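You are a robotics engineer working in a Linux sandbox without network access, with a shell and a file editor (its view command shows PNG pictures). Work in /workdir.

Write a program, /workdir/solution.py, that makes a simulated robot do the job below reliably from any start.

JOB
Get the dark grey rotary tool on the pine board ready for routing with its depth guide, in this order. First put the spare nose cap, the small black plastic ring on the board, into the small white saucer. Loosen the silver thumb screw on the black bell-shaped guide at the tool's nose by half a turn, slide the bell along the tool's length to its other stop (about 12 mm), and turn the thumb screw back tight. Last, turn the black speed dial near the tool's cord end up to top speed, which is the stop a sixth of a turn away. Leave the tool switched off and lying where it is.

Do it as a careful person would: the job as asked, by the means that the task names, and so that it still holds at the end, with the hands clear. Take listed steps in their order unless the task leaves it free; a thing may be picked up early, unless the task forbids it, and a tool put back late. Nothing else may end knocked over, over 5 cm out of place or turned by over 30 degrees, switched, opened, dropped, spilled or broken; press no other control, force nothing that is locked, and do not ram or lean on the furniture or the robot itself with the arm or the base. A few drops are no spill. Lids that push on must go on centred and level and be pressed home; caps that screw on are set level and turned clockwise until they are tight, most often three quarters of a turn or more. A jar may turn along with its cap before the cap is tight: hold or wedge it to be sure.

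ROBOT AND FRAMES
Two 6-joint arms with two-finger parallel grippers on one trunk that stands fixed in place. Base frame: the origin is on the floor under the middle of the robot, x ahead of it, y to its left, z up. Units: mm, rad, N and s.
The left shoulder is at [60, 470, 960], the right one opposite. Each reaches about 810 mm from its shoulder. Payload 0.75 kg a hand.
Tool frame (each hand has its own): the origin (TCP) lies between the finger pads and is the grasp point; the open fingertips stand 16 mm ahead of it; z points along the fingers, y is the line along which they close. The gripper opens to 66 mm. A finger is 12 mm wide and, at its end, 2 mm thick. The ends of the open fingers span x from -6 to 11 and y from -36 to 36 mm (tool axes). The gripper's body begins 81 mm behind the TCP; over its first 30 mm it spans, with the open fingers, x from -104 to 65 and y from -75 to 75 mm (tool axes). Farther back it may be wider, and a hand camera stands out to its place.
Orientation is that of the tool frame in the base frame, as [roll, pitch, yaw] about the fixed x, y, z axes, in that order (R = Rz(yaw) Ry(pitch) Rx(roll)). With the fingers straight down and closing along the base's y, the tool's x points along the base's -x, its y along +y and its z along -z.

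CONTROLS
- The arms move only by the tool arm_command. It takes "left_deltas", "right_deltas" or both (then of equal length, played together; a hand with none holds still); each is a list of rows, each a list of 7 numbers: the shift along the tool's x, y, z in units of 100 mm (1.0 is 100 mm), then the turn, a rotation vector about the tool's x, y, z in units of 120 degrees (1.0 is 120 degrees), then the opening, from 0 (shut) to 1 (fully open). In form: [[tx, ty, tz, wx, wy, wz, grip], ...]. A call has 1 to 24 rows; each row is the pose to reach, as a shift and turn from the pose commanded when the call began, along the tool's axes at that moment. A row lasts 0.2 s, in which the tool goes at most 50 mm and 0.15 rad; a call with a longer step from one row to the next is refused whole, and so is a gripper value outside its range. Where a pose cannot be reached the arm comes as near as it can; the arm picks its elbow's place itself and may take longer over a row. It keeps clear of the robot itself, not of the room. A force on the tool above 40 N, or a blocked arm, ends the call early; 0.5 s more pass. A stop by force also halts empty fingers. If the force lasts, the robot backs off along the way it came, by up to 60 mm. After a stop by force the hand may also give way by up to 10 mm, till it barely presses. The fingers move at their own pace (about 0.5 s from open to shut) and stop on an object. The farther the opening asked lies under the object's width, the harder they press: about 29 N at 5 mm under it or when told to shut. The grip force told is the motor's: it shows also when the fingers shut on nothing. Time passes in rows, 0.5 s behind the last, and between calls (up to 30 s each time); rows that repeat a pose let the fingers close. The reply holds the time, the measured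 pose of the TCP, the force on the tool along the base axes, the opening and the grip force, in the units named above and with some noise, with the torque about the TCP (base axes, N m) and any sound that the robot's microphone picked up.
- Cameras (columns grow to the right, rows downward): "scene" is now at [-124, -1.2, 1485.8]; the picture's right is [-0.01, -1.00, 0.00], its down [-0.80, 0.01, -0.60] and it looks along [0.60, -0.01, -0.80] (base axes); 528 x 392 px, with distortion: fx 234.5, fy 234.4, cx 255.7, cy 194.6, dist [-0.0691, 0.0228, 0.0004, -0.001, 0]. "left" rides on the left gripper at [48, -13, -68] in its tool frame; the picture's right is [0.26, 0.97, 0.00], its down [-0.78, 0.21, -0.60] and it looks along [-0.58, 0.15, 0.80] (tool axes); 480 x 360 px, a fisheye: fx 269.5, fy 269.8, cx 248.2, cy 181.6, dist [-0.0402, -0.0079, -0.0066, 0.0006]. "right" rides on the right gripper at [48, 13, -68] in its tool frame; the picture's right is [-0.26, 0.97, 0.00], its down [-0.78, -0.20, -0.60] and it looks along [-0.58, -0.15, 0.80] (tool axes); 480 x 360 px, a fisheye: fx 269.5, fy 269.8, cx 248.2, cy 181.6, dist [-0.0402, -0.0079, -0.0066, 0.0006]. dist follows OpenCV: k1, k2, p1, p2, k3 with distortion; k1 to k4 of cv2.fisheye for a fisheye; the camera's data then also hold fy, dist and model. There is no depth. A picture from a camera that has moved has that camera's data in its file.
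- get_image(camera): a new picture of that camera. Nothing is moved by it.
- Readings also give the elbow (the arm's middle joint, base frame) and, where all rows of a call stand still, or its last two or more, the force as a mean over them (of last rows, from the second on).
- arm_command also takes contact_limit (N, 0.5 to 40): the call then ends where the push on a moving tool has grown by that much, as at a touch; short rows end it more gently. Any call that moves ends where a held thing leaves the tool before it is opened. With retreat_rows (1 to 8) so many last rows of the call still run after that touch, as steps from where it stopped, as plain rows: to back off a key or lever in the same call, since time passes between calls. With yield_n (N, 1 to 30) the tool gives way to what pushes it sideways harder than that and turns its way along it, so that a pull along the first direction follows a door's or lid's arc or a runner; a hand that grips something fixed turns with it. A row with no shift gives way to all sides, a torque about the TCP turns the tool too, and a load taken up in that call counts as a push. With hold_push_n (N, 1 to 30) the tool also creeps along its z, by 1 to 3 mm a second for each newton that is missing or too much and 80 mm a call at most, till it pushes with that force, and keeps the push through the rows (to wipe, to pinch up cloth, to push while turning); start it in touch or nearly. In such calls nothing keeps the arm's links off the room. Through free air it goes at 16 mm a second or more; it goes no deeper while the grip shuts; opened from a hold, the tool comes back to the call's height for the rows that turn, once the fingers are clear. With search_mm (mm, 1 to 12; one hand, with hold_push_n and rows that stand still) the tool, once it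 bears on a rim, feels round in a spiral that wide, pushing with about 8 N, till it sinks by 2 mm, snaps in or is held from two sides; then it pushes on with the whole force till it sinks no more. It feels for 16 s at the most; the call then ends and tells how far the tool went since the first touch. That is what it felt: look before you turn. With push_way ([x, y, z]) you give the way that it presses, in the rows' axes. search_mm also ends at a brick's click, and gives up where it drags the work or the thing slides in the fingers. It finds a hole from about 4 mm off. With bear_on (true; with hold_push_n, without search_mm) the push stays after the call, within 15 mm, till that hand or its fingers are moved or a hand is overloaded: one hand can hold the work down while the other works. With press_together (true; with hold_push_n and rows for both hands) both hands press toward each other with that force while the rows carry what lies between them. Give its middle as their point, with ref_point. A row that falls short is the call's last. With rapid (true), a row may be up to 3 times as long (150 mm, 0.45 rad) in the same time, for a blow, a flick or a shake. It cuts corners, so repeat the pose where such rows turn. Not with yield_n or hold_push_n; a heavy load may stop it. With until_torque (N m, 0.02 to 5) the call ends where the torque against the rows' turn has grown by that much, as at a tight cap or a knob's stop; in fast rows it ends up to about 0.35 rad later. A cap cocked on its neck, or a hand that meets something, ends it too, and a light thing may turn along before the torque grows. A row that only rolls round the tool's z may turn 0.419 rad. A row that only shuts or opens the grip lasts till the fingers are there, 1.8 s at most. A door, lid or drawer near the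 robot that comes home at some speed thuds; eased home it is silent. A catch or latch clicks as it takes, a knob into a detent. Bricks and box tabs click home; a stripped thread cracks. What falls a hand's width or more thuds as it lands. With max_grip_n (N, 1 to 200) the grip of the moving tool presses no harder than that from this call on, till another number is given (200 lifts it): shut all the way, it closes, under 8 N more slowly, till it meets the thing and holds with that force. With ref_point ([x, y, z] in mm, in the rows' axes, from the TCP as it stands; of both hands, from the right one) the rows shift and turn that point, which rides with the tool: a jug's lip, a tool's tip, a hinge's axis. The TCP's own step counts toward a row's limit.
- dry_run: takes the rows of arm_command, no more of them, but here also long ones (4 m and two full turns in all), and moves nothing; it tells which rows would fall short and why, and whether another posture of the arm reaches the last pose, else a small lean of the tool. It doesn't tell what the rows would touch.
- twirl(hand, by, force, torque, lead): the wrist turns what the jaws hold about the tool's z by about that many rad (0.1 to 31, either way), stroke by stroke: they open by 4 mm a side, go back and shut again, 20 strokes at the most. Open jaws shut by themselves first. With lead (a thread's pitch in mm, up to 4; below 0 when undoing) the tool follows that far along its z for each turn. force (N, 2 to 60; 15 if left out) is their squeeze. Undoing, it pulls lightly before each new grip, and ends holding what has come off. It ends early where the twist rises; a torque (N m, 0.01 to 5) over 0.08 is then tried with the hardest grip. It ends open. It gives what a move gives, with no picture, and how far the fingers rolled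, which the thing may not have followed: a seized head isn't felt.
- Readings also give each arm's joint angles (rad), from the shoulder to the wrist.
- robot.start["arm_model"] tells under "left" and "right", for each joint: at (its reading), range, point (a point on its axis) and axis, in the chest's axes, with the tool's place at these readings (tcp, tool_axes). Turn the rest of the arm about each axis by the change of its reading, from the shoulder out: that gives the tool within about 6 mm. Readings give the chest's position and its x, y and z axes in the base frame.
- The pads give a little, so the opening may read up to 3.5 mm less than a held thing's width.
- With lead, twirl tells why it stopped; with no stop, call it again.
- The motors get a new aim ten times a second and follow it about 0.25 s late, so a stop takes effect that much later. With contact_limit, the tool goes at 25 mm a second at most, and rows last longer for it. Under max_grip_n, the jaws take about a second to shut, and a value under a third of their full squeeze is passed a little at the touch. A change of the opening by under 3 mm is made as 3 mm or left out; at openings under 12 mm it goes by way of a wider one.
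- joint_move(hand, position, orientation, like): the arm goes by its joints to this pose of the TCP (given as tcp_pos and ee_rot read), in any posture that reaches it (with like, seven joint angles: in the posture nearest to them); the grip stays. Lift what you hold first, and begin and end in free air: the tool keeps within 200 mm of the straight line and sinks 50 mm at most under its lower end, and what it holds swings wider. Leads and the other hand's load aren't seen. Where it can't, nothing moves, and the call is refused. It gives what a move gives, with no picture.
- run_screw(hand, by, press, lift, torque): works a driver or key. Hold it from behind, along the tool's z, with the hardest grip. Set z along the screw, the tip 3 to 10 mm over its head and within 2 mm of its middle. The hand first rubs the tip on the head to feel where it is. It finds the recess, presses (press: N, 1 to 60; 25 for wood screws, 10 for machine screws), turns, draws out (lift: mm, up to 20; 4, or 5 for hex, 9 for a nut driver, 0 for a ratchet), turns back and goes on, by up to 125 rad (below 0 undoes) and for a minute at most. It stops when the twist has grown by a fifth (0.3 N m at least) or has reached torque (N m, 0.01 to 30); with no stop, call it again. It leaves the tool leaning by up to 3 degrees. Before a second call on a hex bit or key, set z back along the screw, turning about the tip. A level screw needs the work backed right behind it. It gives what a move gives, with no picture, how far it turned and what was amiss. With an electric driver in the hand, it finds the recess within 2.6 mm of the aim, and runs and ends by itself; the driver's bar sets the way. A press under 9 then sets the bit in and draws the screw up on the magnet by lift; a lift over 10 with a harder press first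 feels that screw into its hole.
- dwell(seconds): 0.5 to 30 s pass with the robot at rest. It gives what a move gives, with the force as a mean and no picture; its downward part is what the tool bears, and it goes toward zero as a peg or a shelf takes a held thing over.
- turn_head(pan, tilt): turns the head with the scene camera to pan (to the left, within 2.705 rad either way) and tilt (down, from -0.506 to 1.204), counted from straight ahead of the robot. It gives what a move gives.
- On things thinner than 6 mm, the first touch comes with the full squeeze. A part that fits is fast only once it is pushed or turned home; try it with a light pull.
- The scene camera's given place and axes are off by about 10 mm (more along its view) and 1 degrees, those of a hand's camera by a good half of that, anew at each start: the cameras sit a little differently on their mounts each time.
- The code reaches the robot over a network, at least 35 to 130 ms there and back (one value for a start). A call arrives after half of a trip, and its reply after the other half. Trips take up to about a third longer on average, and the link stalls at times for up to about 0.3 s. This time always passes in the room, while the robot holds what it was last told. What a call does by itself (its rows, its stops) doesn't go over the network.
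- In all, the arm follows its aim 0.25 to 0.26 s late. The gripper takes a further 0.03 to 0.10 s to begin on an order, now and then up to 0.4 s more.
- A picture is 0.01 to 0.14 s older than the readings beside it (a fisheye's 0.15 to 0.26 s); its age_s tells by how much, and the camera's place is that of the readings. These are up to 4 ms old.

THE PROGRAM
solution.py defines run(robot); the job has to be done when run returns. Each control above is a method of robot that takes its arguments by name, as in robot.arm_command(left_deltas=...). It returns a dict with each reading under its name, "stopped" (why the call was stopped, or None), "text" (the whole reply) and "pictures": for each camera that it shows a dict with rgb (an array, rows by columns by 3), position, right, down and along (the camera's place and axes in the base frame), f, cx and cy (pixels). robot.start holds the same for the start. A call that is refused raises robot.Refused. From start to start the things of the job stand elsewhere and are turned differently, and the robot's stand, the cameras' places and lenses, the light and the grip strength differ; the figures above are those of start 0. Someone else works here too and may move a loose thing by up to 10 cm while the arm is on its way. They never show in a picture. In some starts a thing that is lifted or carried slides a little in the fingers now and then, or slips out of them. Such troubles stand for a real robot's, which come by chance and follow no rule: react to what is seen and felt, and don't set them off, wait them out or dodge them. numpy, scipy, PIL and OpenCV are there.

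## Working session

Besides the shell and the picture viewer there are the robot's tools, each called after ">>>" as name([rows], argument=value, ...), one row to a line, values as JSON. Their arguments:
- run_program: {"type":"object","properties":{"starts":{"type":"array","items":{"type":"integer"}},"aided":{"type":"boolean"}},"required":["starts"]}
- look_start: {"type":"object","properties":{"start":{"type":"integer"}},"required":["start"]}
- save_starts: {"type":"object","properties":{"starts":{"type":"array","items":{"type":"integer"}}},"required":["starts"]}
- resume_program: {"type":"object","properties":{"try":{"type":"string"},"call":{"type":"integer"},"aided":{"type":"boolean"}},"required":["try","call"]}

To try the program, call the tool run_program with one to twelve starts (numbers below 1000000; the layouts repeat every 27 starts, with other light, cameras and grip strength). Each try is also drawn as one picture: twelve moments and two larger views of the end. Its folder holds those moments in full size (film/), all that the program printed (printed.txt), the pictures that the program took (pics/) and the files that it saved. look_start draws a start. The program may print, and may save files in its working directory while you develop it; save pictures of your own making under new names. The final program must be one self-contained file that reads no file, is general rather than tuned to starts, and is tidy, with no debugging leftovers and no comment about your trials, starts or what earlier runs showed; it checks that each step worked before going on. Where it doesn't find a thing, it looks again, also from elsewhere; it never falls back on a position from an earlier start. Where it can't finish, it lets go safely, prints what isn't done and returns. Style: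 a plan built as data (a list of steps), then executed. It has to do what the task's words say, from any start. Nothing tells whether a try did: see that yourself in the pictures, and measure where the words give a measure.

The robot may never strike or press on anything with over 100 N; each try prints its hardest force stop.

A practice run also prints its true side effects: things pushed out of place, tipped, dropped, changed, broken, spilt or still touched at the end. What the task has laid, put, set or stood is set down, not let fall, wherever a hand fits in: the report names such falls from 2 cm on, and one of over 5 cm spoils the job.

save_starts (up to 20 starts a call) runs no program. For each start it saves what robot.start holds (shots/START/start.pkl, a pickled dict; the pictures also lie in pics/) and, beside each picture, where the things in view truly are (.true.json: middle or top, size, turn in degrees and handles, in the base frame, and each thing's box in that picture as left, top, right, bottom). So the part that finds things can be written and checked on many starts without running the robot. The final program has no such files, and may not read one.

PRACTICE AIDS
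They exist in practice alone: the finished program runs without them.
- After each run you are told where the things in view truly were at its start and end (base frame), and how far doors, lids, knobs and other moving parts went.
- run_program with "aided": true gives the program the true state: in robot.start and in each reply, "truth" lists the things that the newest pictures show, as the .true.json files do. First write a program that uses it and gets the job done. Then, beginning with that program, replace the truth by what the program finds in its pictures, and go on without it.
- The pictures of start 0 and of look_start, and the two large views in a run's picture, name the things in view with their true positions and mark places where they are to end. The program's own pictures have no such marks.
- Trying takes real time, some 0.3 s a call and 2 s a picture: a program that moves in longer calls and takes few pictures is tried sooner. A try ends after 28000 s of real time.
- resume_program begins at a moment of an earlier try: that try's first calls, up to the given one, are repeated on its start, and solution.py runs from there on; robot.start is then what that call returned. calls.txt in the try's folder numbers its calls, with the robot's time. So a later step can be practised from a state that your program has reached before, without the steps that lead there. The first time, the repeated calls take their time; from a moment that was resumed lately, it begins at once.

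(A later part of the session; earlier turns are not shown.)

View /workdir/v/a.png

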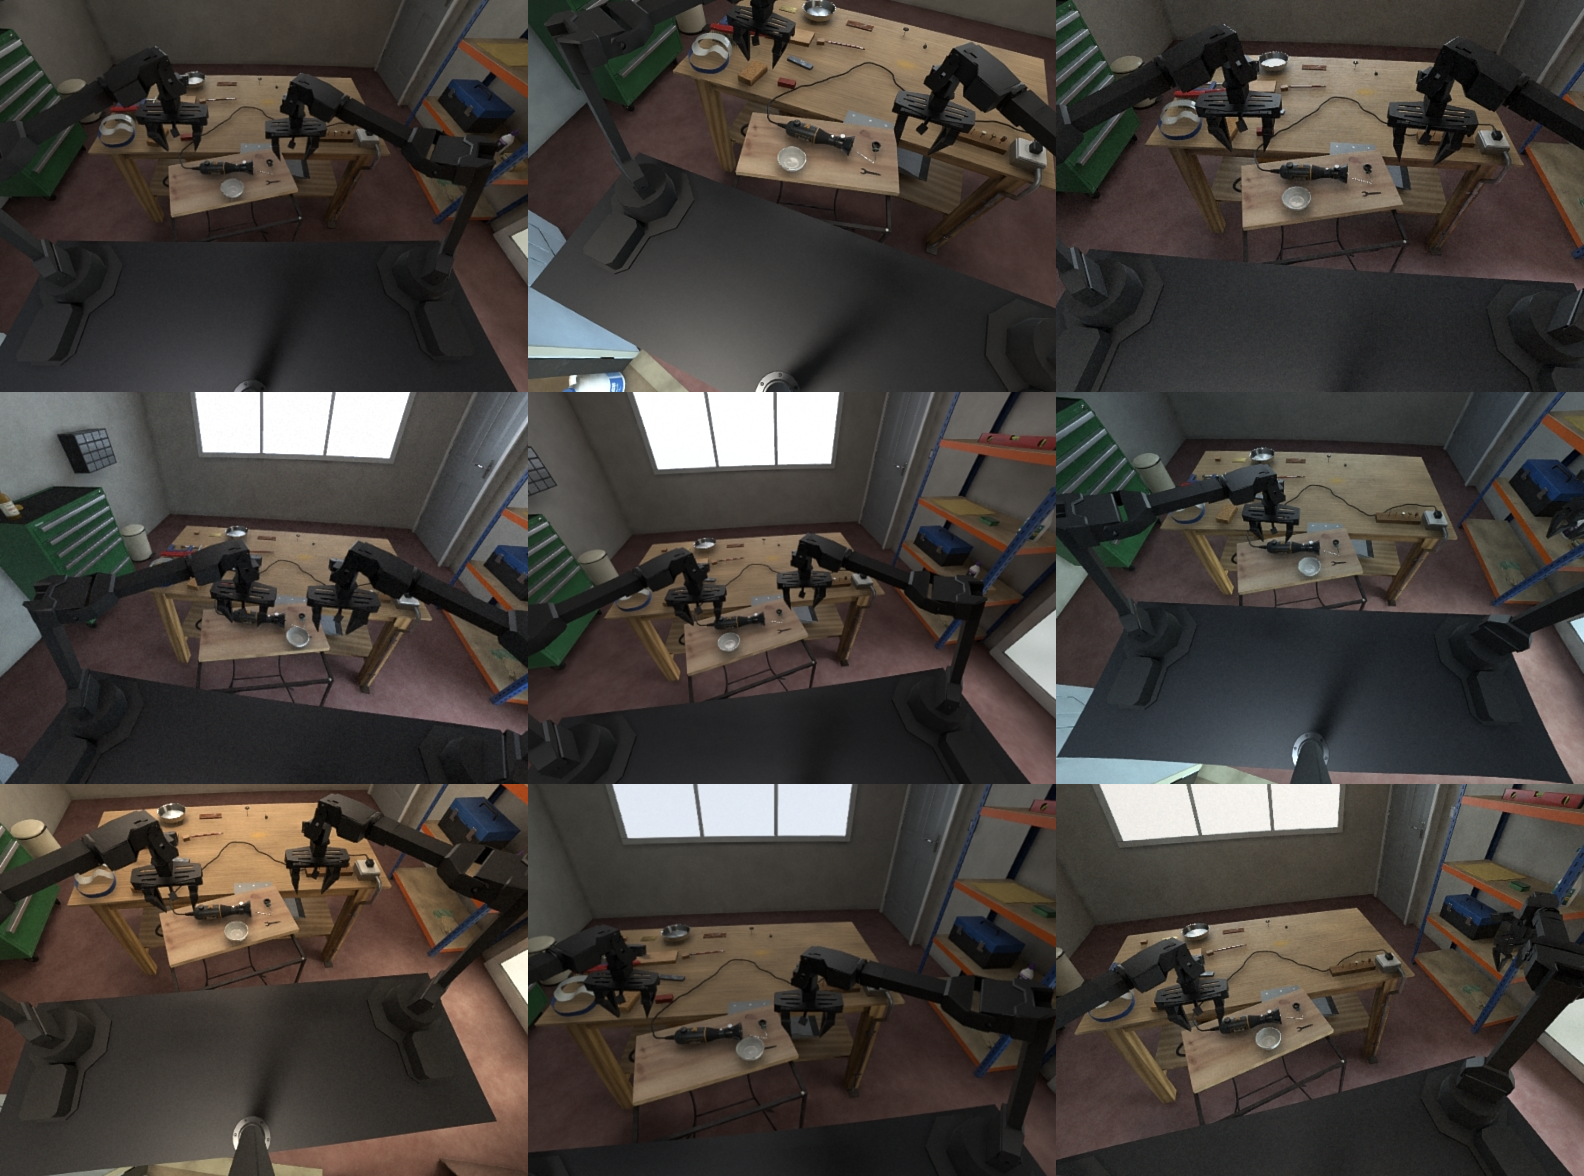

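```bash
cd /workdir; cat > tab.py <<'E'
import json,glob,pickle,numpy as np
for s in list(range(29))+[54]:
    T={}
    for f in glob.glob(f'shots/{s}/pics/*.true.json'):
        for t in json.load(open(f))['things']: T[t['name']]=t
    d=pickle.load(open(f'shots/{s}/start.pkl','rb'))
    g=lambda n,k='centre':T.get(n,{}).get(k)
    I=lambda v: None if v is None else [int(x) for x in v]
    print(s,'tool',I(g('rotary tool')),g('rotary tool','yaw'),'cap',I(g('nose cap')),'sau',I(g('oil saucer')),g('oil saucer','tilt'),'L',I(d['left_tcp_pos']),'R',I(d['right_tcp_pos']),g('rotary tool speed dial','now'),g('depth guide bell','now'))
print(json.dumps([t for t in json.load(open('shots/1/pics/000_scene.true.json'))['things']+json.load(open('shots/1/pics/000_right.true.json'))['things']+json.load(open('shots/1/pics/000_left.true.json'))['things'] if 'screw' in t['name'] or 'lock' in t['name']]))
E
python3 tab.py
```

```text
0 tool [510, 136, 805] -180.0 cap [565, -76, 786] sau [411, 71, 794] 0 L [308, 175, 1105] R [336, -109, 1042] 120.0 -0.0
1 tool [460, 186, 805] -180.0 cap [515, -26, 786] sau [348, 194, 794] 0 L [424, 315, 1057] R [343, -83, 1014] 120.0 -0.0
2 tool [510, 86, 805] -180.0 cap [565, -126, 786] sau [405, 92, 794] 0 L [313, 166, 1094] R [310, -170, 1091] 120.0 -0.0
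3 tool [510, 136, 805] -180.0 cap [565, -76, 786] sau [439, -60, 795] 3 L [270, 104, 1066] R [263, -121, 1081] 120.0 -0.0
4 tool [510, 136, 805] -180.0 cap [565, -76, 786] sau [411, 139, 794] 0 L [315, 161, 1047] R [332, -122, 1056] 120.0 -0.0
5 tool [460, 136, 805] -180.0 cap [515, -76, 786] sau [369, 29, 794] 0 L [328, 132, 995] R [341, -701, 1052] 120.0 -0.0
6 tool [510, 86, 805] -180.0 cap [565, -126, 786] sau [413, 2, 794] 0 L [322, 146, 1039] R [364, -204, 1029] 120.0 -0.0
7 tool [510, 186, 805] -180.0 cap [565, -26, 786] sau [444, 16, 794] 1 L [396, 281, 1029] R [332, -122, 995] 120.0 -0.0
8 tool [510, 86, 805] -180.0 cap [565, -126, 786] sau [425, -4, 794] 0 L [328, 133, 1037] R [317, -728, 1058] 120.0 -0.0
9 tool [510, 136, 805] -180.0 cap [565, -76, 786] sau [395, 152, 794] 0 L [361, 210, 1023] R [330, -126, 995] 120.0 -0.0
10 tool [510, 186, 805] -180.0 cap [565, -26, 786] sau [424, 107, 794] 0 L [455, 309, 1017] R [341, -92, 993] 120.0 -0.0
11 tool [510, 136, 805] -180.0 cap [565, -76, 786] sau [413, 90, 794] 0 L [366, 201, 1027] R [281, -69, 1045] 120.0 -0.0
12 tool [510, 136, 805] -180.0 cap [565, -76, 786] sau [412, 87, 794] 0 L [325, 140, 1035] R [333, -118, 1038] 120.0 -0.0
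13 tool [510, 86, 805] -180.0 cap [565, -126, 786] sau [421, 2, 794] 0 L [341, 95, 1042] R [370, -195, 1028] 120.0 -0.0
14 tool [510, 136, 805] -180.0 cap [565, -76, 786] sau [415, 47, 794] 0 L [316, 158, 1041] R [336, -110, 1020] 120.0 -0.0
15 tool [510, 136, 805] -180.0 cap [565, -76, 786] sau [397, 142, 794] 0 L [267, 111, 1076] R [326, -136, 1044] 120.0 -0.0
16 tool [510, 136, 805] -180.0 cap [565, -76, 786] sau [406, 103, 794] 0 L [298, 191, 1120] R [381, -171, 995] 120.0 -0.0
17 tool [560, 136, 805] -180.0 cap [615, -76, 786] sau [457, 109, 794] 0 L [374, 186, 994] R [344, -697, 1035] 120.0 -0.0
18 tool [510, 86, 805] -180.0 cap [565, -126, 786] sau [400, 85, 794] 0 L [334, 117, 1040] R [322, -719, 985] 120.0 -0.0
19 tool [510, 136, 805] -180.0 cap [565, -76, 786] sau [404, 75, 794] 0 L [321, 150, 1055] R [422, -762, 986] 120.0 -0.0
20 tool [460, 136, 805] -180.0 cap [515, -76, 786] sau [362, 116, 794] 0 L [320, 150, 1057] R [345, -79, 1021] 120.0 -0.0
21 tool [460, 186, 805] -180.0 cap [515, -26, 786] sau [374, 33, 794] 0 L [358, 268, 1091] R [361, -674, 1049] 120.0 -0.0
22 tool [510, 136, 805] -180.0 cap [565, -76, 786] sau [420, 37, 794] 0 L [310, 171, 1088] R [331, -124, 1053] 120.0 -0.0
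23 tool [510, 86, 805] -180.0 cap [565, -126, 786] sau [424, -58, 794] 0 L [327, 134, 994] R [318, -153, 1039] 120.0 -0.0
24 tool [460, 186, 805] -180.0 cap [515, -26, 786] sau [353, 198, 794] 0 L [300, 188, 1106] R [345, -76, 1030] 120.0 -0.0
25 tool [510, 136, 805] -180.0 cap [565, -76, 786] sau [406, 86, 794] 0 L [362, 208, 1045] R [325, -140, 995] 120.0 -0.0
26 tool [510, 136, 805] -180.0 cap [565, -76, 786] sau [423, 54, 794] 0 L [260, 127, 1102] R [281, -70, 1069] 120.0 -0.0
27 tool [510, 136, 805] -180.0 cap [565, -76, 786] sau [411, 71, 794] 0 L [315, 162, 1056] R [333, -119, 1021] 120.0 -0.0
28 tool [460, 186, 805] -180.0 cap [515, -26, 786] sau [348, 194, 794] 0 L [290, 203, 1109] R [350, -51, 1035] 120.0 -0.0
54 tool [510, 136, 805] -180.0 cap [565, -76, 786] sau [411, 71, 794] 0 L [314, 162, 1052] R [324, -141, 1047] 120.0 -0.0
[{"name": "depth guide thumb screw", "centre": [460.0, 77.0, 838.0], "handles": [[460.0, 77.0, 838.0]], "moves": "turns", "axis": [0.0, 0.03, 1.0], "pivot": [460.0, 77.0, 837.0], "now": 0.0, "shut_open": [0.0, 180.0]}, {"name": "shaft lock button", "centre": [460.0, 106.0, 825.0], "moves": "slides", "axis": [0.0, -0.03, -1.0], "now": -0.0, "shut_open": [0.0, 3.0]}, {"name": "polishing compound block", "centre": [690.0, 350.0, 771.0], "size": [65.0, 28.0, 22.0], "yaw": 96.0, "tilt": 0, "foot_top_z": [760.0, 782.0], "box": [250, 77, 268, 89]}, {"name": "sanding block", "centre": [690.0, 490.0, 775.0], "size": [110.0, 62.0, 30.0], "yaw": 170.0, "tilt": 0, "foot_top_z": [760.0, 790.0], "box": [209, 60, 240, 87]}, {"name": "depth guide thumb screw", "centre": [460.0, 77.0, 838.0], "handles": [[460.0, 77.0, 838.0]], "moves": "turns", "axis": [0.0, 0.03, 1.0], "pivot": [460.0, 77.0, 837.0], "now": 0.0, "shut_open": [0.0, 180.0]}, {"name": "shaft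 lock button", "centre": [460.0, 106.0, 825.0], "moves": "slides", "axis": [0.0, -0.03, -1.0], "now": -0.0, "shut_open": [0.0, 3.0]}, {"name": "polishing compound block", "centre": [690.0, 350.0, 771.0], "size": [65.0, 28.0, 22.0], "yaw": 96.0, "tilt": 0, "foot_top_z": [760.0, 782.0], "box": [471, 212, 485, 223]}, {"name": "sanding block", "centre": [690.0, 490.0, 775.0], "size": [110.0, 62.0, 30.0], "yaw": 170.0, "tilt": 0, "foot_top_z": [760.0, 790.0]}, {"name": "depth guide thumb screw", "centre": [460.0, 77.0, 838.0], "handles": [[460.0, 77.0, 838.0]], "moves": "turns", "axis": [0.0, 0.03, 1.0], "pivot": [460.0, 77.0, 837.0], "now": 0.0, "shut_open": [0.0, 180.0], "box": [41, 54, 57, 72]}, {"name": "shaft lock button", "centre": [460.0, 106.0, 825.0], "moves": "slides", "axis": [0.0, -0.03, -1.0], "now": -0.0, "shut_open": [0.0, 3.0], "box": [66, 55, 75, 65]}, {"name": "polishing compound block", "centre": [690.0, 350.0, 771.0], "size": [65.0, 28.0, 22.0], "yaw": 96.0, "tilt": 0, "foot_top_z": [760.0, 782.0], "box": [208, 188, 247, 210]}, {"name": "sanding block", "centre": [690.0, 490.0, 775.0], "size": [110.0, 62.0, 30.0], "yaw": 170.0, "tilt": 0, "foot_top_z": [760.0, 790.0], "box": [274, 180, 332, 238]}]
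```

```bash
cd /workdir; cat > base.py <<'E'
import numpy as np, cv2, pickle, time
from scipy.spatial.transform import Rotation as Rot
np.set_printoptions(precision=2,suppress=True,linewidth=200)
def down(yaw=0.0):
    return Rot.from_euler('z',yaw).as_matrix()@np.diag([-1.,1,-1])
class Rig:
    def __init__(s,robot):
        s.r=robot; s.last=robot.start; s.cmd={}; s.grip={'left':1.,'right':1.}; s.log=[]
        for h in('left','right'): s.cmd[h]=s.pose(h)
    def pose(s,h):
        return np.array(s.last[h+'_tcp_pos'],float),Rot.from_euler('xyz',s.last[h+'_ee_rot']).as_matrix()
    def rows(s,h,p,R,g,step=30,astep=0.12,hold=0):
        p0,R0=s.cmd[h]
        d=R0.T@(p-p0); w=Rot.from_matrix(R0.T@R).as_rotvec()
        n=max(1,int(np.ceil(max(np.linalg.norm(d)/step,np.linalg.norm(w)/astep))))
        return d,w,n
    def move(s,h,p,R=None,g=None,step=30,astep=0.12,hold=0,**kw):
        p=np.array(p,float)
        if R is None: R=s.cmd[h][1]
        if g is not None: s.grip[h]=g
        while True:
            d,w,n=s.rows(h,p,R,g,step,astep)
            m=min(n,24-hold)
            rows=[[*(d*k/n/100),*(w*k/n/np.radians(120)),s.grip[h]] for k in range(1,m+1)]
            if m==n: rows+=[rows[-1]]*hold
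            s.last=s.r.arm_command(**{h+'_deltas':[[float(x) for x in r] for r in rows]},**kw)
            p0,R0=s.cmd[h]
            s.cmd[h]=(p0+R0@d*m/n,R0@Rot.from_rotvec(w*m/n).as_matrix())
            if s.last['stopped']:
                print('STOP',s.last['stopped']); return s.last
            if m==n: return s.last
    def show(s,h,tag=''):
        p,R=s.pose(h); pc,Rc=s.cmd[h]
        print(tag,h,'t',s.last['time_s'],'p',p,'err',p-pc,'rerr',np.degrees(Rot.from_matrix(R@Rc.T).as_rotvec()),'F',s.last[h+'_contact_force'],'M',s.last[h+'_moment'],'gap',s.last[h+'_finger_gap'],s.last[h+'_grasp_force'],'q',s.last[h+'_joint angles'])
    def pic(s,cam,tag=''):
        r=s.r.get_image(camera=cam)
        s.log.append((tag,cam,{k:v for k,v in r.items() if k!='pictures'},dict(r['pictures'][cam]),dict(s.last,pictures=None)))
        return r['pictures'][cam]
    def save(s):
        pickle.dump(s.log,open('log.pkl','wb'))
def truth(d):
    return {t['name']:t for t in d.get('truth',[])}
E
cat > e1.py <<'E'
def run(robot):
    g=Rig(robot)
    print(type(robot.start.get('truth')), str(robot.start.get('truth'))[:300])
    t0=time.time()
    r=g.move('right',[330,-350,1050],down(),hold=2); g.show('right')
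    print(time.time()-t0, r.keys(), r['text'], r['pictures'].keys() if 'pictures' in r else None)
    for p,yaw in [([510,100,1000],0),([510,100,930],0),([510,27,900],0),([510,27,870],0),([510,173,870],0),([510,173,880],-1.57),([510,27,880],-1.57),([510,-40,880],-1.57)]:
        g.move('left',p,down(yaw),hold=3); g.show('left')
        g.pic('left'); 
    g.move('left',[510,27,900],down(0),g=0.0,hold=4); g.show('left'); g.pic('left')
    g.move('left',[510,27,900],down(0),g=0.4,hold=4); g.show('left'); g.pic('left')
    g.move('left',[400,300,1000],down(0),g=1,hold=3); g.show('left')
    for p,yaw in [([510,0,1000],0),([565,-76,900],0),([565,-76,850],0),([510,27,880],0),([510,27,880],1.57),([510,-20,880],1.57)]:
        g.move('right',p,down(yaw),hold=3); g.show('right')
        g.pic('right'); 
    r=robot.get_image(camera='scene'); print(r.keys(), r['text'])
    g.save()
    print(time.time()-t0)
E
cat base.py e1.py > solution.py
```

```text
(no output)
```

>>> run_program(starts=[0], aided=true)

```text
start 0: the program ran to its end; ended at 44 s after 35 calls; force stops 0; side effects: none; picture: runs/004_start0/film.png
truly, at the start (base frame, mm): nose cap middle [565.0, -76.0, 786.0], turned 90.0 degrees; oil saucer middle [411.0, 71.0, 794.0], turned -180.0 degrees; depth guide bell middle [510.0, 10.0, 812.0], slid to -0.0 (shut 0.0, open 12.0); rotary tool speed dial middle [510.0, 173.0, 835.0], turned to 120.0 degrees (shut 0.0, open 180.0); collet wrench middle [460.0, -87.0, 780.0], turned 99.0 degrees; spiral cutting bit middle [509.0, -58.0, 780.0], turned 163.0 degrees; depth guide middle [510.0, 29.0, 808.0], turned -180.0 degrees; disc grinding stone middle [528.0, -84.0, 785.0], turned -74.0 degrees; rotary tool power switch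 middle [510.0, 139.0, 834.0], slid to 0.0 (shut 0.0, open 13.0); rotary tool middle [510.0, 136.0, 805.0], turned -180.0 degrees; pine board middle [487.0, 83.0, 769.0], turned 104.0 degrees
truly, at the end (base frame, mm): nose cap middle [565.0, -76.0, 786.0], turned 90.0 degrees; oil saucer middle [411.0, 71.0, 794.0], turned -180.0 degrees; depth guide thumb screw middle [510.0, 27.0, 838.0], turned to 0.0 degrees (shut 0.0, open 180.0); depth guide bell middle [510.0, 10.0, 812.0], slid to -0.0 (shut 0.0, open 12.0); rotary tool speed dial middle [510.0, 173.0, 835.0], turned to 120.0 degrees (shut 0.0, open 180.0); collet wrench middle [460.0, -87.0, 780.0], turned 99.0 degrees; spiral cutting bit middle [509.0, -58.0, 780.0], turned 163.0 degrees; disc grinding stone middle [528.0, -84.0, 785.0], turned -74.0 degrees; router bit middle [510.0, 11.0, 809.0], turned -180.0 degrees; depth guide middle [510.0, 29.0, 808.0], turned -180.0 degrees; shaft lock button middle [510.0, 56.0, 825.0], slid to -0.0 (shut 0.0, open 3.0); pine board middle [487.0, 83.0, 769.0], turned 104.0 degrees; rotary tool power switch middle [510.0, 139.0, 834.0], slid to 0.0 (shut 0.0, open 13.0); rotary tool middle [510.0, 136.0, 805.0], turned -180.0 degrees; drill bit middle [750.0, -332.0, 794.0], turned 90.0 degrees; rotary tool cord middle [812.0, -59.0, 769.0]
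truly, parts that move: depth guide bell slides from 0 (shut) to 12 (open) mm: -0 at the start, -0 to -0 on the way, -0 at the end; rotary tool speed dial turns from 0 (shut) to 180 (open) degrees: 120 at the start, 120 to 120 on the way, 120 at the end; rotary tool power switch slides from 0 (shut) to 13 (open) mm: 0 at the start, 0 to 0 on the way, 0 at the end; depth guide thumb screw turns from 0 (shut) to 180 (open) degrees: 0 at the start, 0 to 0 on the way, 0 at the end; shaft lock button slides from 0 (shut) to 3 (open) mm: -0 at the start, -0 to -0 on the way, -0 at the end; collet nut turns from 0 (shut) to 180 (open) degrees: 0 at the start, 0 to 0 on the way, 0 at the end
[0.78 1.6  0.02] F [17.7, -12.5, -1.7] M [0.28, 0.3, -0.01] gap 65.9 0.0 q [0.569, 0.565, 0.0, 1.339, 0.003, 1.269, 0.567]
 left t 16.3 p [471.4 209.  891.9] err [-38.6  36.   11.9] rerr [0.79 1.81 0.44] F [-0.3, 0.5, -7.3] M [-0.23, -0.32, 0.05] gap 65.9 0.1 q [0.564, 0.555, 0.0, 1.328, 0.005, 1.293, -1.0]
 left t 18.6 p [475.5  63.6 909.1] err [-34.5  36.6  29.1] rerr [-0.11  0.09 -0.03] F [-21.3, 22.4, -4.8] M [-0.35, -0.21, -0.04] gap 65.9 0.1 q [0.773, 0.986, 0.0, 0.475, 0.002, 1.682, -0.798]
 left t 19.5 p [475.5  54.9 909.1] err [-34.5  94.9  29.1] rerr [-0.11  0.09 -0.03] F [-4.1, 4.5, 1.8] M [-0.28, -0.19, -0.06] gap 65.9 0.1 q [0.784, 1.112, 0.0, 0.227, 0.002, 1.803, -0.787]
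 left t 23.8 p [472.7 120.9 910.1] err [-37.3  93.9  10.1] rerr [ 1.07  1.49 -0.39] F [22.0, -20.1, 1.4] M [0.21, 0.31, -0.02] gap 0.0 22.3 q [0.702, 0.75, 0.0, 0.916, 0.003, 1.506, 0.693]
 left t 25.7 p [472.9 121.3 910.4] err [-37.1  94.3  10.4] rerr [ 0.9   1.49 -0.22] F [14.5, -14.0, -0.9] M [0.11, -0.01, -0.07] gap 25.9 0.1 q [0.7, 0.75, 0.0, 0.918, 0.005, 1.506, 0.695]
 left t 29.2 p [ 365.6  394.5 1021.3] err [-34.4  94.5  21.3] rerr [-0.26  0.52  0.09] F [13.6, -4.0, 1.0] M [0.02, -0.4, 0.02] gap 65.9 0.0 q [0.237, -0.131, 0.0, 1.85, 0.007, 1.431, 0.237]
 right t 32.0 p [ 459.9  -93.9 1016.4] err [-50.1 -93.9  16.4] rerr [ 0.21 -0.   -0.02] F [-7.7, -7.4, -2.8] M [0.34, -0.17, 0.06] gap 65.9 0.0 q [0.754, 0.909, 0.0, 0.255, 0.003, 1.977, 0.756]
 right t 34.5 p [ 516.  -170.3  900. ] err [-49.  -94.3  -0. ] rerr [-0.6  1.2 -0.2] F [21.9, 15.3, 1.5] M [-0.29, 0.26, -0.02] gap 65.9 0.0 q [0.579, 0.773, 0.0, 0.908, 0.003, 1.485, 0.581]
 right t 36.1 p [ 518.6 -168.7  870.7] err [-46.4 -92.7  20.7] rerr [ 0.49 -0.4  -0.2 ] F [4.9, 4.0, 6.2] M [-0.28, 0.3, -0.03] gap 65.9 0.0 q [0.579, 0.778, 0.0, 0.998, 0.003, 1.354, 0.581]
 right t 38.4 p [462.  -71.4 896.9] err [-48.  -98.4  16.9] rerr [ 0.38 -0.23 -0.09] F [-15.9, -15.9, -1.5] M [0.23, -0.1, 0.03] gap 65.9 0.1 q [0.78, 0.853, 0.0, 0.77, 0.003, 1.513, 0.782]
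 right t 42.5 p [461.7 -68.4 896.1] err [-48.3 -95.4  16.1] rerr [ 0.11 -0.09 -0.25] F [-17.7, -17.1, -2.4] M [0.23, -0.32, -0.05] gap 65.9 0.1 q [0.785, 0.871, 0.0, 0.74, 0.0, 1.529, -0.782]
 right t 44.2 p [ 459.6 -113.7  877.4] err [-50.4 -93.7  -2.6] rerr [-1.2   1.41  0.02] F [20.8, 19.9, -1.0] M [-0.37, 0.27, -0.06] gap 65.9 0.1 q [0.728, 0.752, 0.0, 1.025, 0.0, 1.398, -0.843]
dict_keys(['stopped', 'text', 'taken', 'truth', 'pictures']) taken
68.40688467025757
```

```bash
cd /workdir; head -c 5000 runs/004_start0/printed.txt; ls runs/004_start0 runs/004_start0/pics; head -20 runs/004_start0/calls.txt | cut -c1-250
```

```text
<class 'list'> [{'name': 'nose cap', 'centre': [565.0, -76.0, 786.0], 'size': [27.0, 29.0, 14.0], 'yaw': 90.0, 'tilt': 180, 'foot_top_z': [779.0, 792.0]}, {'name': 'oil saucer', 'centre': [411.0, 71.0, 794.0], 'size': [85.0, 83.0, 30.0], 'yaw': -180.0, 'tilt': 0, 'foot_top_z': [779.0, 809.0]}, {'name': 'depth guid
 right t 2.8 p [ 332.8 -348.5 1046.5] err [ 2.8  1.5 -3.5] rerr [ 0.09  0.57 -0.09] F [12.8, 6.9, 5.9] M [-0.23, 0.24, 0.01] gap 65.9 0.1 q [0.414, -0.194, 0.0, 1.829, 0.007, 1.515, 0.415]
3.4906935691833496 dict_keys(['stopped', 'text', 'time_s', 'left_tcp_pos', 'left_ee_rot', 'left_contact_force', 'left_mean force', 'left_moment', 'left_finger_gap', 'left_grasp_force', 'left_joint angles', 'left_elbow', 'right_tcp_pos', 'right_ee_rot', 'right_contact_force', 'right_mean force', 'right_moment', 'right_finger_gap', 'right_grasp_force', 'right_joint angles', 'right_elbow', "right joints allow a turn about the tool's z of", 'chest position', 'chest axes', 'head pan, tilt', 'truth', 'pictures']) time_s: 2.8
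left_tcp_pos: [307.7, 175.1, 1105.9]
left_ee_rot: [3.135, -0.009, 3.141]
left_contact_force: [-1.7, 0.7, -2.2]
left_mean force: [-1.99, 1.2, -1.88]
left_moment: [0.03, -0.08, 0.04]
left_finger_gap: 65.9
left_grasp_force: 0.1
left_joint angles: [0.871, 0.11, 0.0, 1.281, 0.003, 1.763, 0.869]
left_elbow: [118.9, 400.0, 1251.9]
right_tcp_pos: [332.8, -348.5, 1046.5]
right_ee_rot: [3.14, -0.01, 3.14]
right_contact_force: [12.8, 6.9, 5.9]
right_mean force: [12.78, 6.04, 5.87]
right_moment: [-0.23, 0.24, 0.01]
right_finger_gap: 65.9
right_grasp_force: 0.1
right_joint angles: [0.414, -0.194, 0.0, 1.829, 0.007, 1.515, 0.415]
right_elbow: [61.1, -470.0, 1266.1]
right joints allow a turn about the tool's z of: [2.618, -3.316]
chest position: [0.2, -0.0, 960.2]
chest axes: [[1.0, 0.0, 0.0], [0.0, 1.0, 0.0], [0.0, 0.0, 1.0]]
head pan, tilt: [-0.014, 0.929] dict_keys([])
 left t 5.0 p [ 472.8  112.8 1021.7] err [-37.2  12.8  21.7] rerr [-0.09  0.23 -0.21] F [-7.8, 6.6, -1.4] M [-0.21, -0.24, 0.09] gap 65.9 0.0 q [0.712, 0.906, 0.0, 0.243, 0.003, 1.995, 0.71]
 left t 6.9 p [474.3 111.5 931.3] err [-35.7  11.5   1.3] rerr [ 1.3   1.72 -0.23] F [25.3, -22.2, 2.7] M [0.21, 0.34, -0.03] gap 65.9 0.0 q [0.712, 0.792, 0.0, 0.771, 0.003, 1.616, 0.709]
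 left t 8.3 p [475.1  63.1 930.9] err [-34.9  36.1  30.9] rerr [-0.09  0.11 -0.21] F [-4.9, 5.6, 0.6] M [-0.35, -0.2, -0.06] gap 65.9 0.0 q [0.775, 1.068, 0.0, 0.239, 0.003, 1.834, 0.771]
 left t 9.9 p [472.7  64.1 876.9] err [-37.3  37.1   6.9] rerr [ 1.53  1.72 -0.23] F [26.4, -24.8, -0.3] M [0.21, 0.32, -0.06] gap 65.9 0.0 q [0.777, 1.023, 0.0, 0.51, 0.003, 1.648, 0.773]
 left t 12.2 p [471.  206.6 883.3] err [-39.   33.6  13.3] rerr [0.78 1.6  0.02] F [17.7, -12.5, -1.7] M [0.28, 0.3, -0.01] gap 65.9 0.0 q [0.569, 0.565, 0.0, 1.339, 0.003, 1.269, 0.567]
 left t 16.3 p [471.4 209.  891.9] err [-38.6  36.   11.9] rerr [0.79 1.81 0.44] F [-0.3, 0.5, -7.3] M [-0.23, -0.32, 0.05] gap 65.9 0.1 q [0.564, 0.555, 0.0, 1.328, 0.005, 1.293, -1.0]
 left t 18.6 p [475.5  63.6 909.1] err [-34.5  36.6  29.1] rerr [-0.11  0.09 -0.03] F [-21.3, 22.4, -4.8] M [-0.35, -0.21, -0.04] gap 65.9 0.1 q [0.773, 0.986, 0.0, 0.475, 0.002, 1.682, -0.798]
 left t 19.5 p [475.5  54.9 909.1] err [-34.5  94.9  29.1] rerr [-0.11  0.09 -0.03] F [-4.1, 4.5, 1.8] M [-0.28, -0.19, -0.06] gap 65.9 0.1 q [0.784, 1.112, 0.0, 0.227, 0.002, 1.803, -0.787]
 left t 23.8 p [472.7 120.9 910.1] err [-37.3  93.9  10.1] rerr [ 1.07  1.49 -0.39] F [22.0, -20.1, 1.4] M [0.21, 0.31, -0.02] gap 0.0 22.3 q [0.702, 0.75, 0.0, 0.916, 0.003, 1.506, 0.693]
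 left t 25.7 p [472.9 121.3 910.4] err [-37.1  94.3  10.4] rerr [ 0.9   1.49 -0.22] F [14.5, -14.0, -0.9] M [0.11, -0.01, -0.07] gap 25.9 0.1 q [0.7, 0.75, 0.0, 0.918, 0.005, 1.506, 0.695]
 left t 29.2 p [ 365.6  394.5 1021.3] err [-34.4  94.5  21.3] rerr [-0.26  0.52  0.09] F [13.6, -4.0, 1.0] M [0.02, -0.4, 0.02] gap 65.9 0.0 q [0.237, -0.131, 0.0, 1.85, 0.007, 1.431, 0.237]
 right t 32.0 p [ 459.9  -93.9 1016.4] err [-50.1 -93.9  16.4] rerr [ 0.21 -0.   -0.02] F [-7.7, -7.4, -2.8] M [0.34, -0.17, 0.06] gap 65.9 0.0 q [0.754, 0.909, 0.0, 0.255, 0.003, 1.977, 0.756]
 right t 34.5 p [ 516.  -170.3  900. ] err [-49.  -94.3  -0. ] rerr [-0.6  1.2 -0.2] F [21.9, 15.3, 1.5] M [-0.29, 0.26, -0.02] gap 65.9 0.0 q [0.579, 0.773, 0.0, 0.908, 0.003, 1.485, 0.581]
 right t 36.1 p [ 518.6 -168.7  870.7] err [-46.4 -92.7  20.7] rerr [ 0.49 -0.4  -0.2 ] F [4.9, 4.0, 6.2] M [-0.28, 0.3, -0.03] gap 65.9 0.0 q [0.579, 0.778, 0.0, 0.998, 0.003, 1.354, 0.581]
 right t 38.4 p [462.  -71.4 896.9] err [-48.  -98.4  16.9] rerr [ 0.38 -0.23 -0.09] F [-15.9, -15.9, -1.5] M [0.23, -0.1, 0.03] gap 65.9 0.1 q [0.78, 0.853, 0.0, 0.77, 0.003, 1.513, 0.782]
 right t 42.5 p [461.7 -68.4 896.1] err [-48.3 -95.4  16.1] rerr [ 0.11 -0.09 -0.25] F [-17.7, -17.1, -2.4] M [0.23, -0.32, -0.05] gap 65.9 0.1 q [0.785, 0.871, 0.0, 0.74, 0.0, 1.529, -0.782]
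 right t 44.2 p [ 459.6 -113.7  877.4] err [-50.4 -93.7  -runs/004_start0:
calls.txt
film
film.png
log.pkl
pics
printed.txt
solution.py

runs/004_start0/pics:
000_left.json
000_left.png
000_right.json
000_right.png
000_scene.json
000_scene.png
003_left.json
003_left.png
006_left.json
006_left.png
008_left.json
008_left.png
010_left.json
010_left.png
013_left.json
013_left.png
015_left.json
015_left.png
018_left.json
018_left.png
020_left.json
020_left.png
023_left.json
023_left.png
025_left.json
025_left.png
029_right.json
029_right.png
032_right.json
032_right.png
034_right.json
034_right.png
036_right.json
036_right.png
039_right.json
039_right.png
041_right.json
041_right.png
042_scene.json
042_scene.png
1 2.8 s arm_command
2 5.0 s arm_command
3 5.1 s get_image
4 6.9 s arm_command
5 7.0 s get_image
6 8.3 s arm_command
7 8.4 s get_image
8 9.9 s arm_command
9 10.0 s get_image
10 12.2 s arm_command
11 12.3 s get_image
12 16.3 s arm_command
13 16.4 s get_image
14 18.6 s arm_command
15 18.6 s get_image
16 19.5 s arm_command
17 19.6 s get_image
18 23.8 s arm_command
19 23.9 s get_image
20 25.7 s arm_command
```

View /workdir/runs/004_start0/film.png

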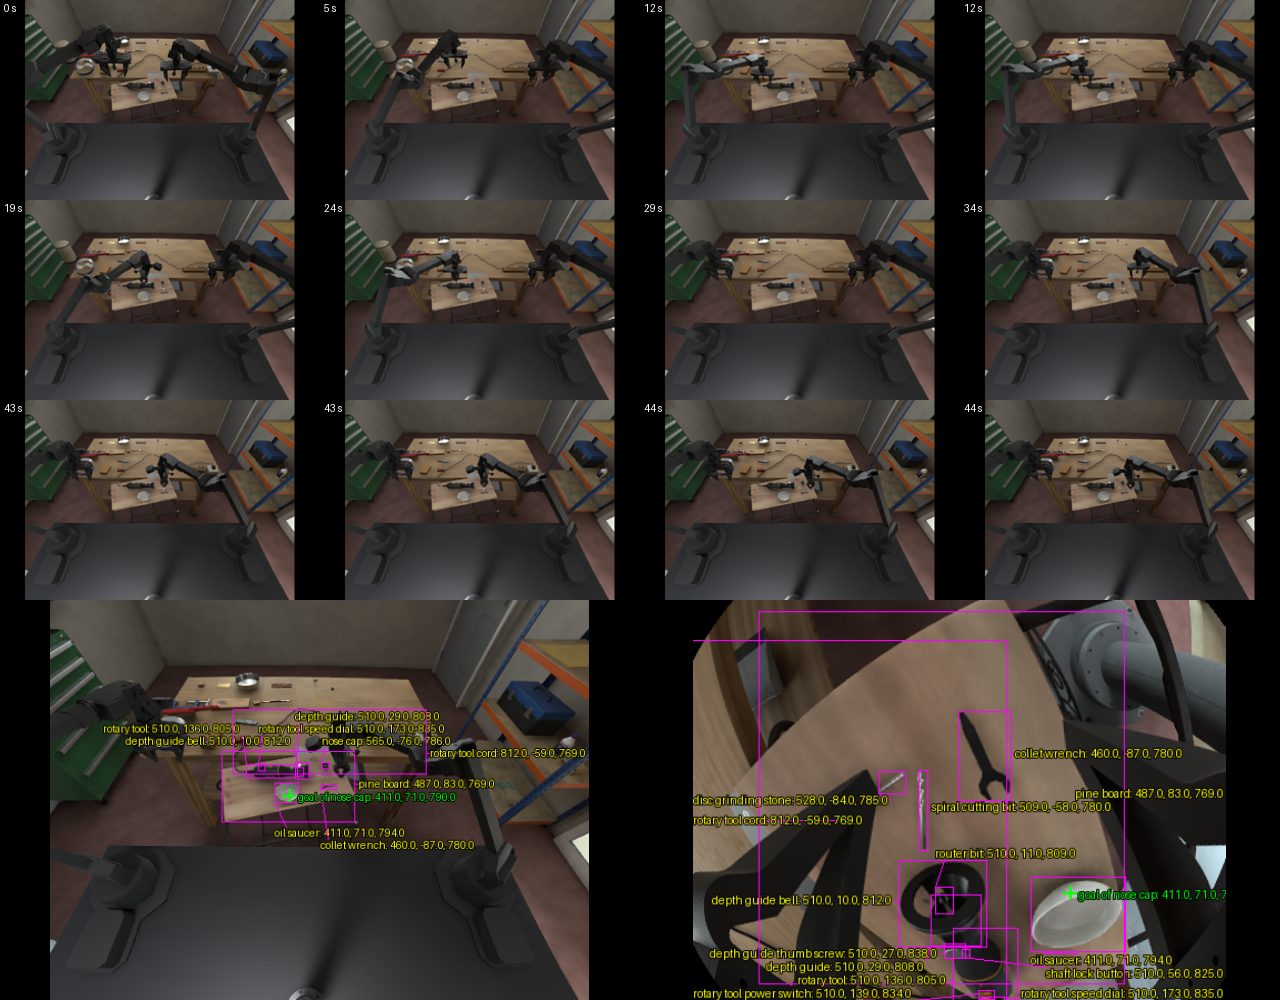

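```bash
cd /workdir; cat > mont.py <<'E'
import sys,cv2,numpy as np
def mont(ims,cols,out):
    h=max(i.shape[0] for i in ims); w=max(i.shape[1] for i in ims)
    rows=(len(ims)+cols-1)//cols
    M=np.zeros((rows*h,cols*w,3),np.uint8)
    for k,i in enumerate(ims): M[k//cols*h:k//cols*h+i.shape[0],k%cols*w:k%cols*w+i.shape[1]]=i
    cv2.imwrite(out,M)
def gam(i,g=0.7): return (255*(i/255.)**g).astype(np.uint8)
if __name__=='__main__':
    cols=int(sys.argv[1]); sc=float(sys.argv[2]); ims=[]
    for f in sys.argv[3:]:
        i=gam(cv2.resize(cv2.imread(f),None,fx=sc,fy=sc,interpolation=cv2.INTER_CUBIC if sc>1 else cv2.INTER_AREA))
        cv2.putText(i,f.split('/')[-1],(5,15),0,0.5,(0,255,255),1); ims.append(i)
    mont(ims,cols,'v/a.png')
E
cd /workdir; R=runs/004_start0/pics; python3 mont.py 3 1 $R/006_left.png $R/010_left.png $R/013_left.png $R/015_left.png $R/018_left.png $R/023_left.png $R/025_left.png $R/034_right.png $R/036_right.png
```

```text
(no output)
```

View /workdir/v/a.png

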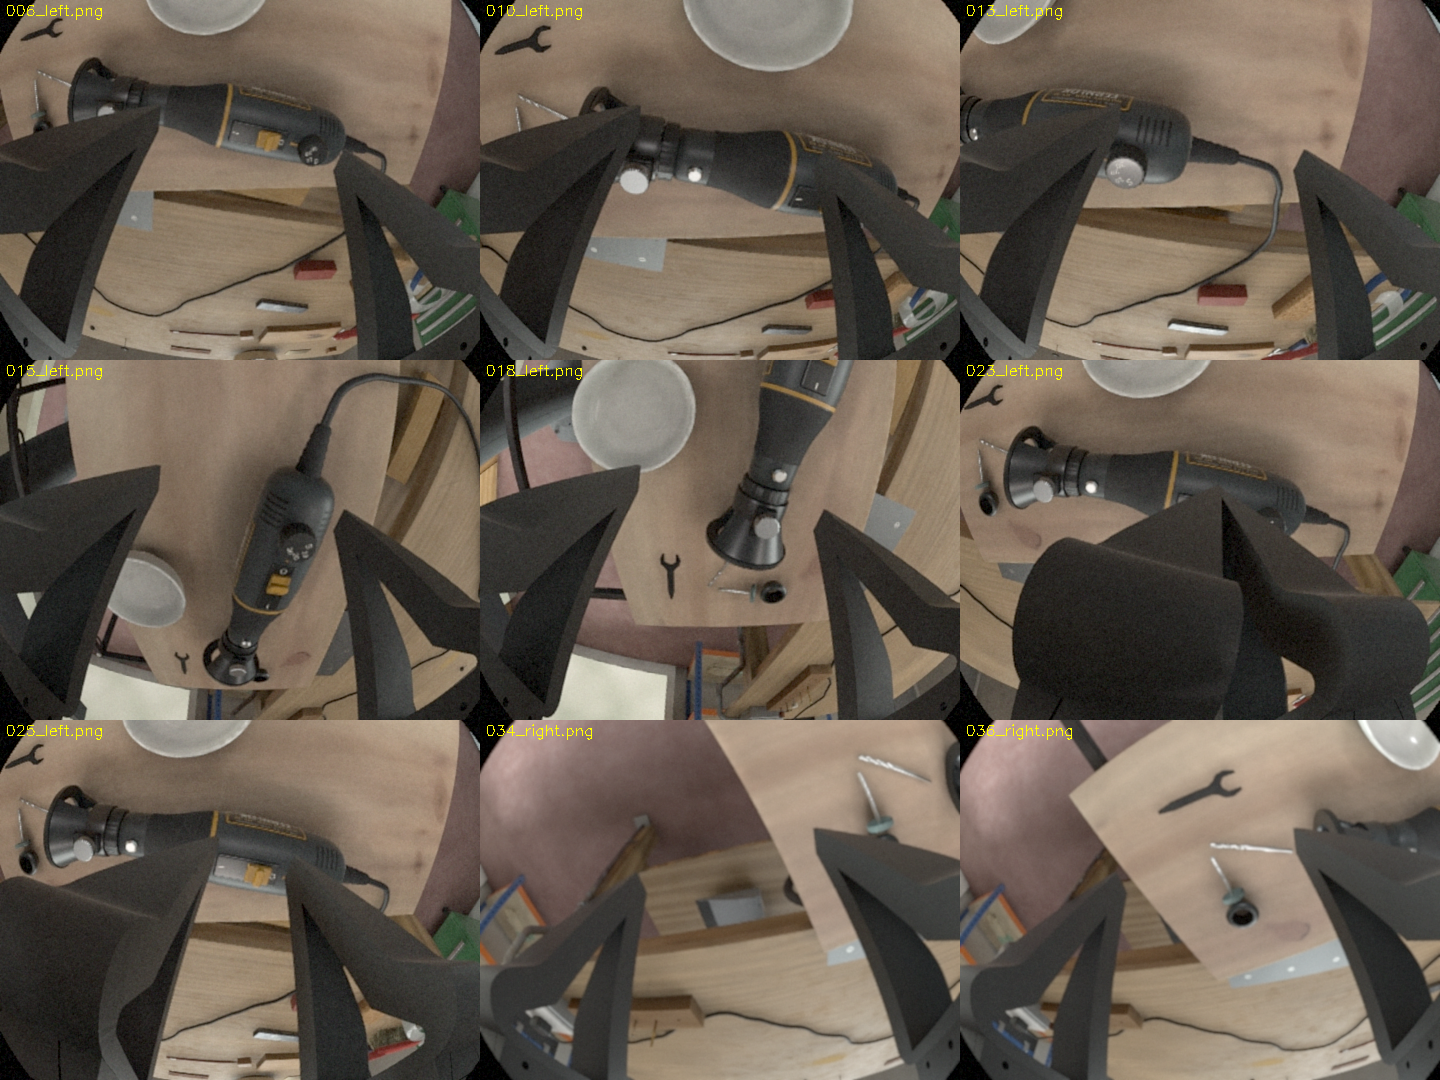

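```bash
cd /workdir; python3 -c "
from mont import *
R='runs/004_start0/pics/'
L=[('010_left',(90,80,250,220)),('018_left',(200,90,360,230)),('025_left',(10,50,170,190)),('015_left',(210,120,370,260)),('041_right',(180,220,340,360)),('036_right',(200,100,360,240))]
ims=[]
for f,(a,b,c,d) in L:
    i=cv2.imread(R+f+'.png')[b:d,a:c]
    ims.append(gam(cv2.resize(i,None,fx=3.2,fy=3.2,interpolation=cv2.INTER_CUBIC),0.55))
mont(ims,3,'v/a.png')
"
```

```text
(no output)
```

View /workdir/v/a.png

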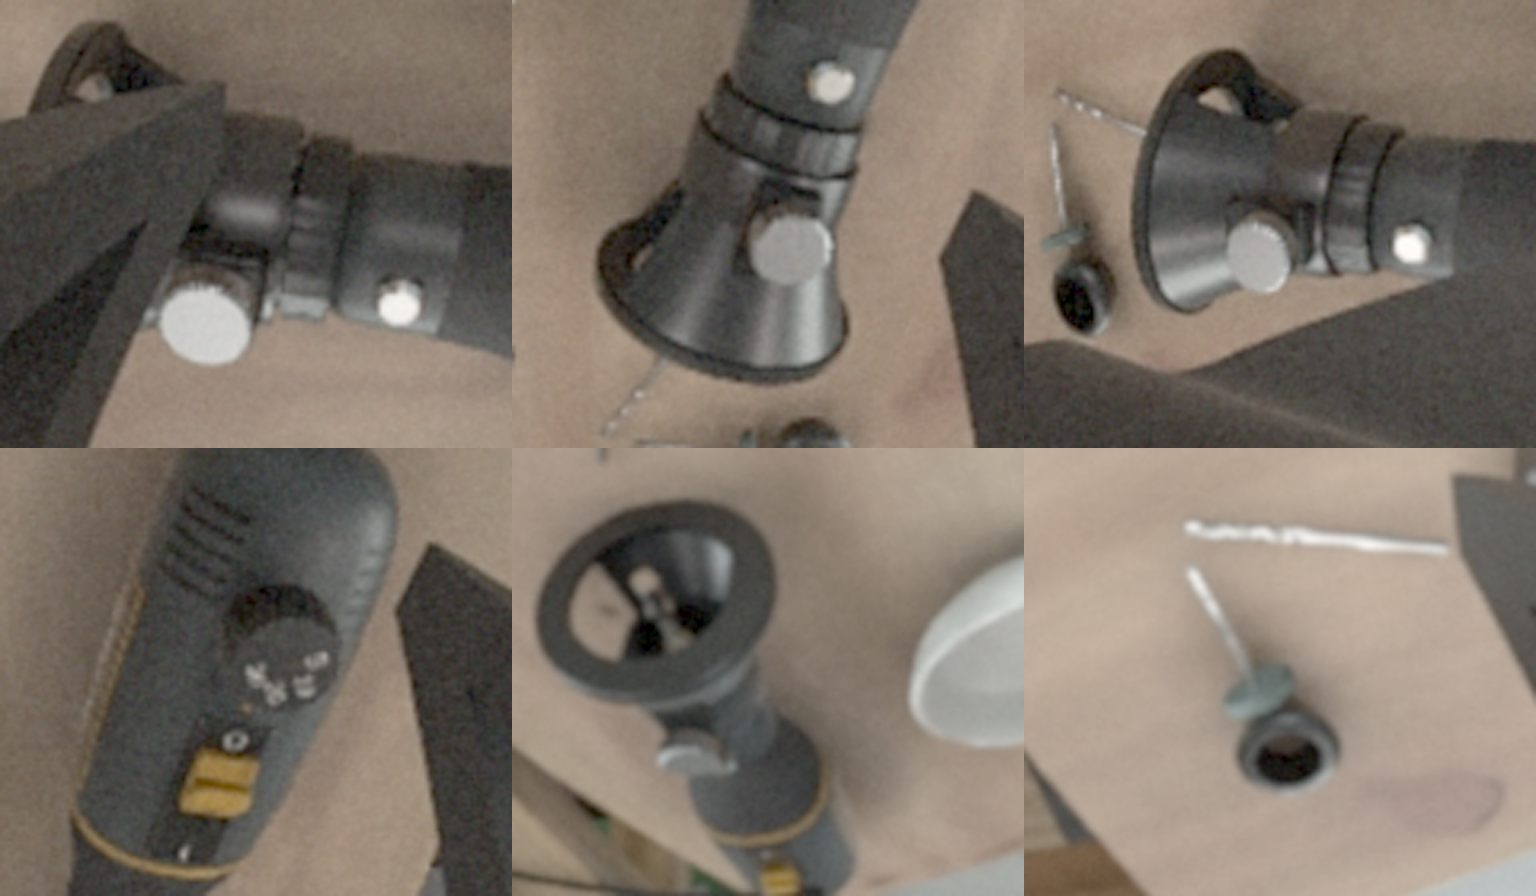

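```bash
cd /workdir; cat > cam.py <<'E'
import numpy as np, cv2, pickle
from scipy.spatial.transform import Rotation as Rot
np.set_printoptions(precision=2,suppress=True,linewidth=200)
def projc(p,P):
    P=np.atleast_2d(P); k=p['dist']
    if p['model']=='fisheye':
        r=np.hypot(P[:,0],P[:,1])+1e-12; t=np.arctan2(r,P[:,2]); t2=t*t
        s=t*(1+t2*(k[0]+t2*(k[1]+t2*(k[2]+t2*k[3]))))/r
        x,y=P[:,0]*s,P[:,1]*s
    else:
        a,b=P[:,0]/P[:,2],P[:,1]/P[:,2]; r2=a*a+b*b; s=1+r2*(k[0]+r2*(k[1]+r2*k[4]))
        x=a*s+2*k[2]*a*b+k[3]*(r2+2*a*a); y=b*s+k[2]*(r2+2*b*b)+2*k[3]*a*b
    return np.c_[p['f']*x+p['cx'],p['fy']*y+p['cy']]
def camR(p): return np.c_[p['right'],p['down'],p['along']]
def proj(p,P): return projc(p,(np.atleast_2d(P)-p['position'])@camR(p))
def mount(p,d,h):
    t=np.array(d[h+'_tcp_pos']); R=Rot.from_euler('xyz',d[h+'_ee_rot']).as_matrix()
    return R.T@(p['position']-t),R.T@camR(p)
E
python3 -c "
from cam import *
from mont import *
ims=[]
for s in range(6):
    d=pickle.load(open(f'shots/{s}/start.pkl','rb'))
    for h in ('left','right'):
        p=d['pictures'][h]; t,R=mount(p,d,h)
        print(s,h,t,R.T.ravel(),p['f'],p['cx'],p['cy'],p['dist'])
        i=gam(cv2.resize(p['rgb'][70:230,100:400,::-1],None,fx=1.7,fy=1.7,interpolation=cv2.INTER_CUBIC),0.5)
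        for y in(-33,33):
            u=projc(p,(np.array([[-6,y,16],[6,y,16],[6,y,0],[-6,y,0.]])-t)@R)
            u=(u-[100,70]+.5)*1.7-.5
            cv2.polylines(i,[np.int32(u*16)],True,(0,255,0),1,cv2.LINE_AA,4)
        ims.append(i)
mont(ims,3,'v/a.png')
"
```

```text
0 left [ 47.07 -12.94 -68.39] [ 0.26  0.97  0.   -0.78  0.21 -0.6  -0.58  0.15  0.8 ] 269.5 248.2 181.6 [-0.04 -0.01 -0.01  0.  ]
0 right [ 46.12  12.15 -67.92] [-0.25  0.97  0.   -0.78 -0.2  -0.6  -0.58 -0.15  0.8 ] 269.5 248.2 181.6 [-0.04 -0.01 -0.01  0.  ]
1 left [ 47.34 -12.19 -68.55] [ 0.26  0.97 -0.   -0.78  0.21 -0.6  -0.58  0.15  0.8 ] 269.5 248.2 181.6 [-0.04 -0.01 -0.01  0.  ]
1 right [ 46.85  13.75 -68.12] [-0.25  0.97  0.   -0.78 -0.2  -0.6  -0.58 -0.15  0.8 ] 269.5 248.2 181.6 [-0.04 -0.01 -0.01  0.  ]
2 left [ 47.77 -12.7  -68.51] [ 0.26  0.97  0.   -0.78  0.21 -0.6  -0.58  0.15  0.8 ] 269.5 248.2 181.6 [-0.04 -0.01 -0.01  0.  ]
2 right [ 47.66  11.39 -68.07] [-0.26  0.97  0.   -0.78 -0.21 -0.6  -0.58 -0.15  0.8 ] 269.5 248.2 181.6 [-0.04 -0.01 -0.01  0.  ]
3 left [ 47.52 -12.15 -68.5 ] [ 0.26  0.97  0.   -0.78  0.21 -0.6  -0.58  0.15  0.8 ] 269.5 248.2 181.6 [-0.04 -0.01 -0.01  0.  ]
3 right [ 47.75  13.66 -67.92] [-0.25  0.97  0.   -0.78 -0.2  -0.6  -0.58 -0.15  0.8 ] 269.5 248.2 181.6 [-0.04 -0.01 -0.01  0.  ]
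4 left [ 47.26 -12.55 -68.61] [ 0.26  0.97  0.   -0.77  0.21 -0.6  -0.58  0.15  0.8 ] 269.5 248.2 181.6 [-0.04 -0.01 -0.01  0.  ]
4 right [ 46.77  12.91 -67.81] [-0.26  0.97 -0.   -0.78 -0.21 -0.6  -0.58 -0.15  0.8 ] 269.5 248.2 181.6 [-0.04 -0.01 -0.01  0.  ]
5 left [ 47.99 -12.78 -68.38] [ 0.26  0.97  0.   -0.78  0.21 -0.6  -0.58  0.15  0.8 ] 269.5 248.2 181.6 [-0.04 -0.01 -0.01  0.  ]
5 right [ 48.63  11.57 -67.98] [-0.26  0.97 -0.   -0.78 -0.21 -0.6  -0.58 -0.15  0.8 ] 269.5 248.2 181.6 [-0.04 -0.01 -0.01  0.  ]
```

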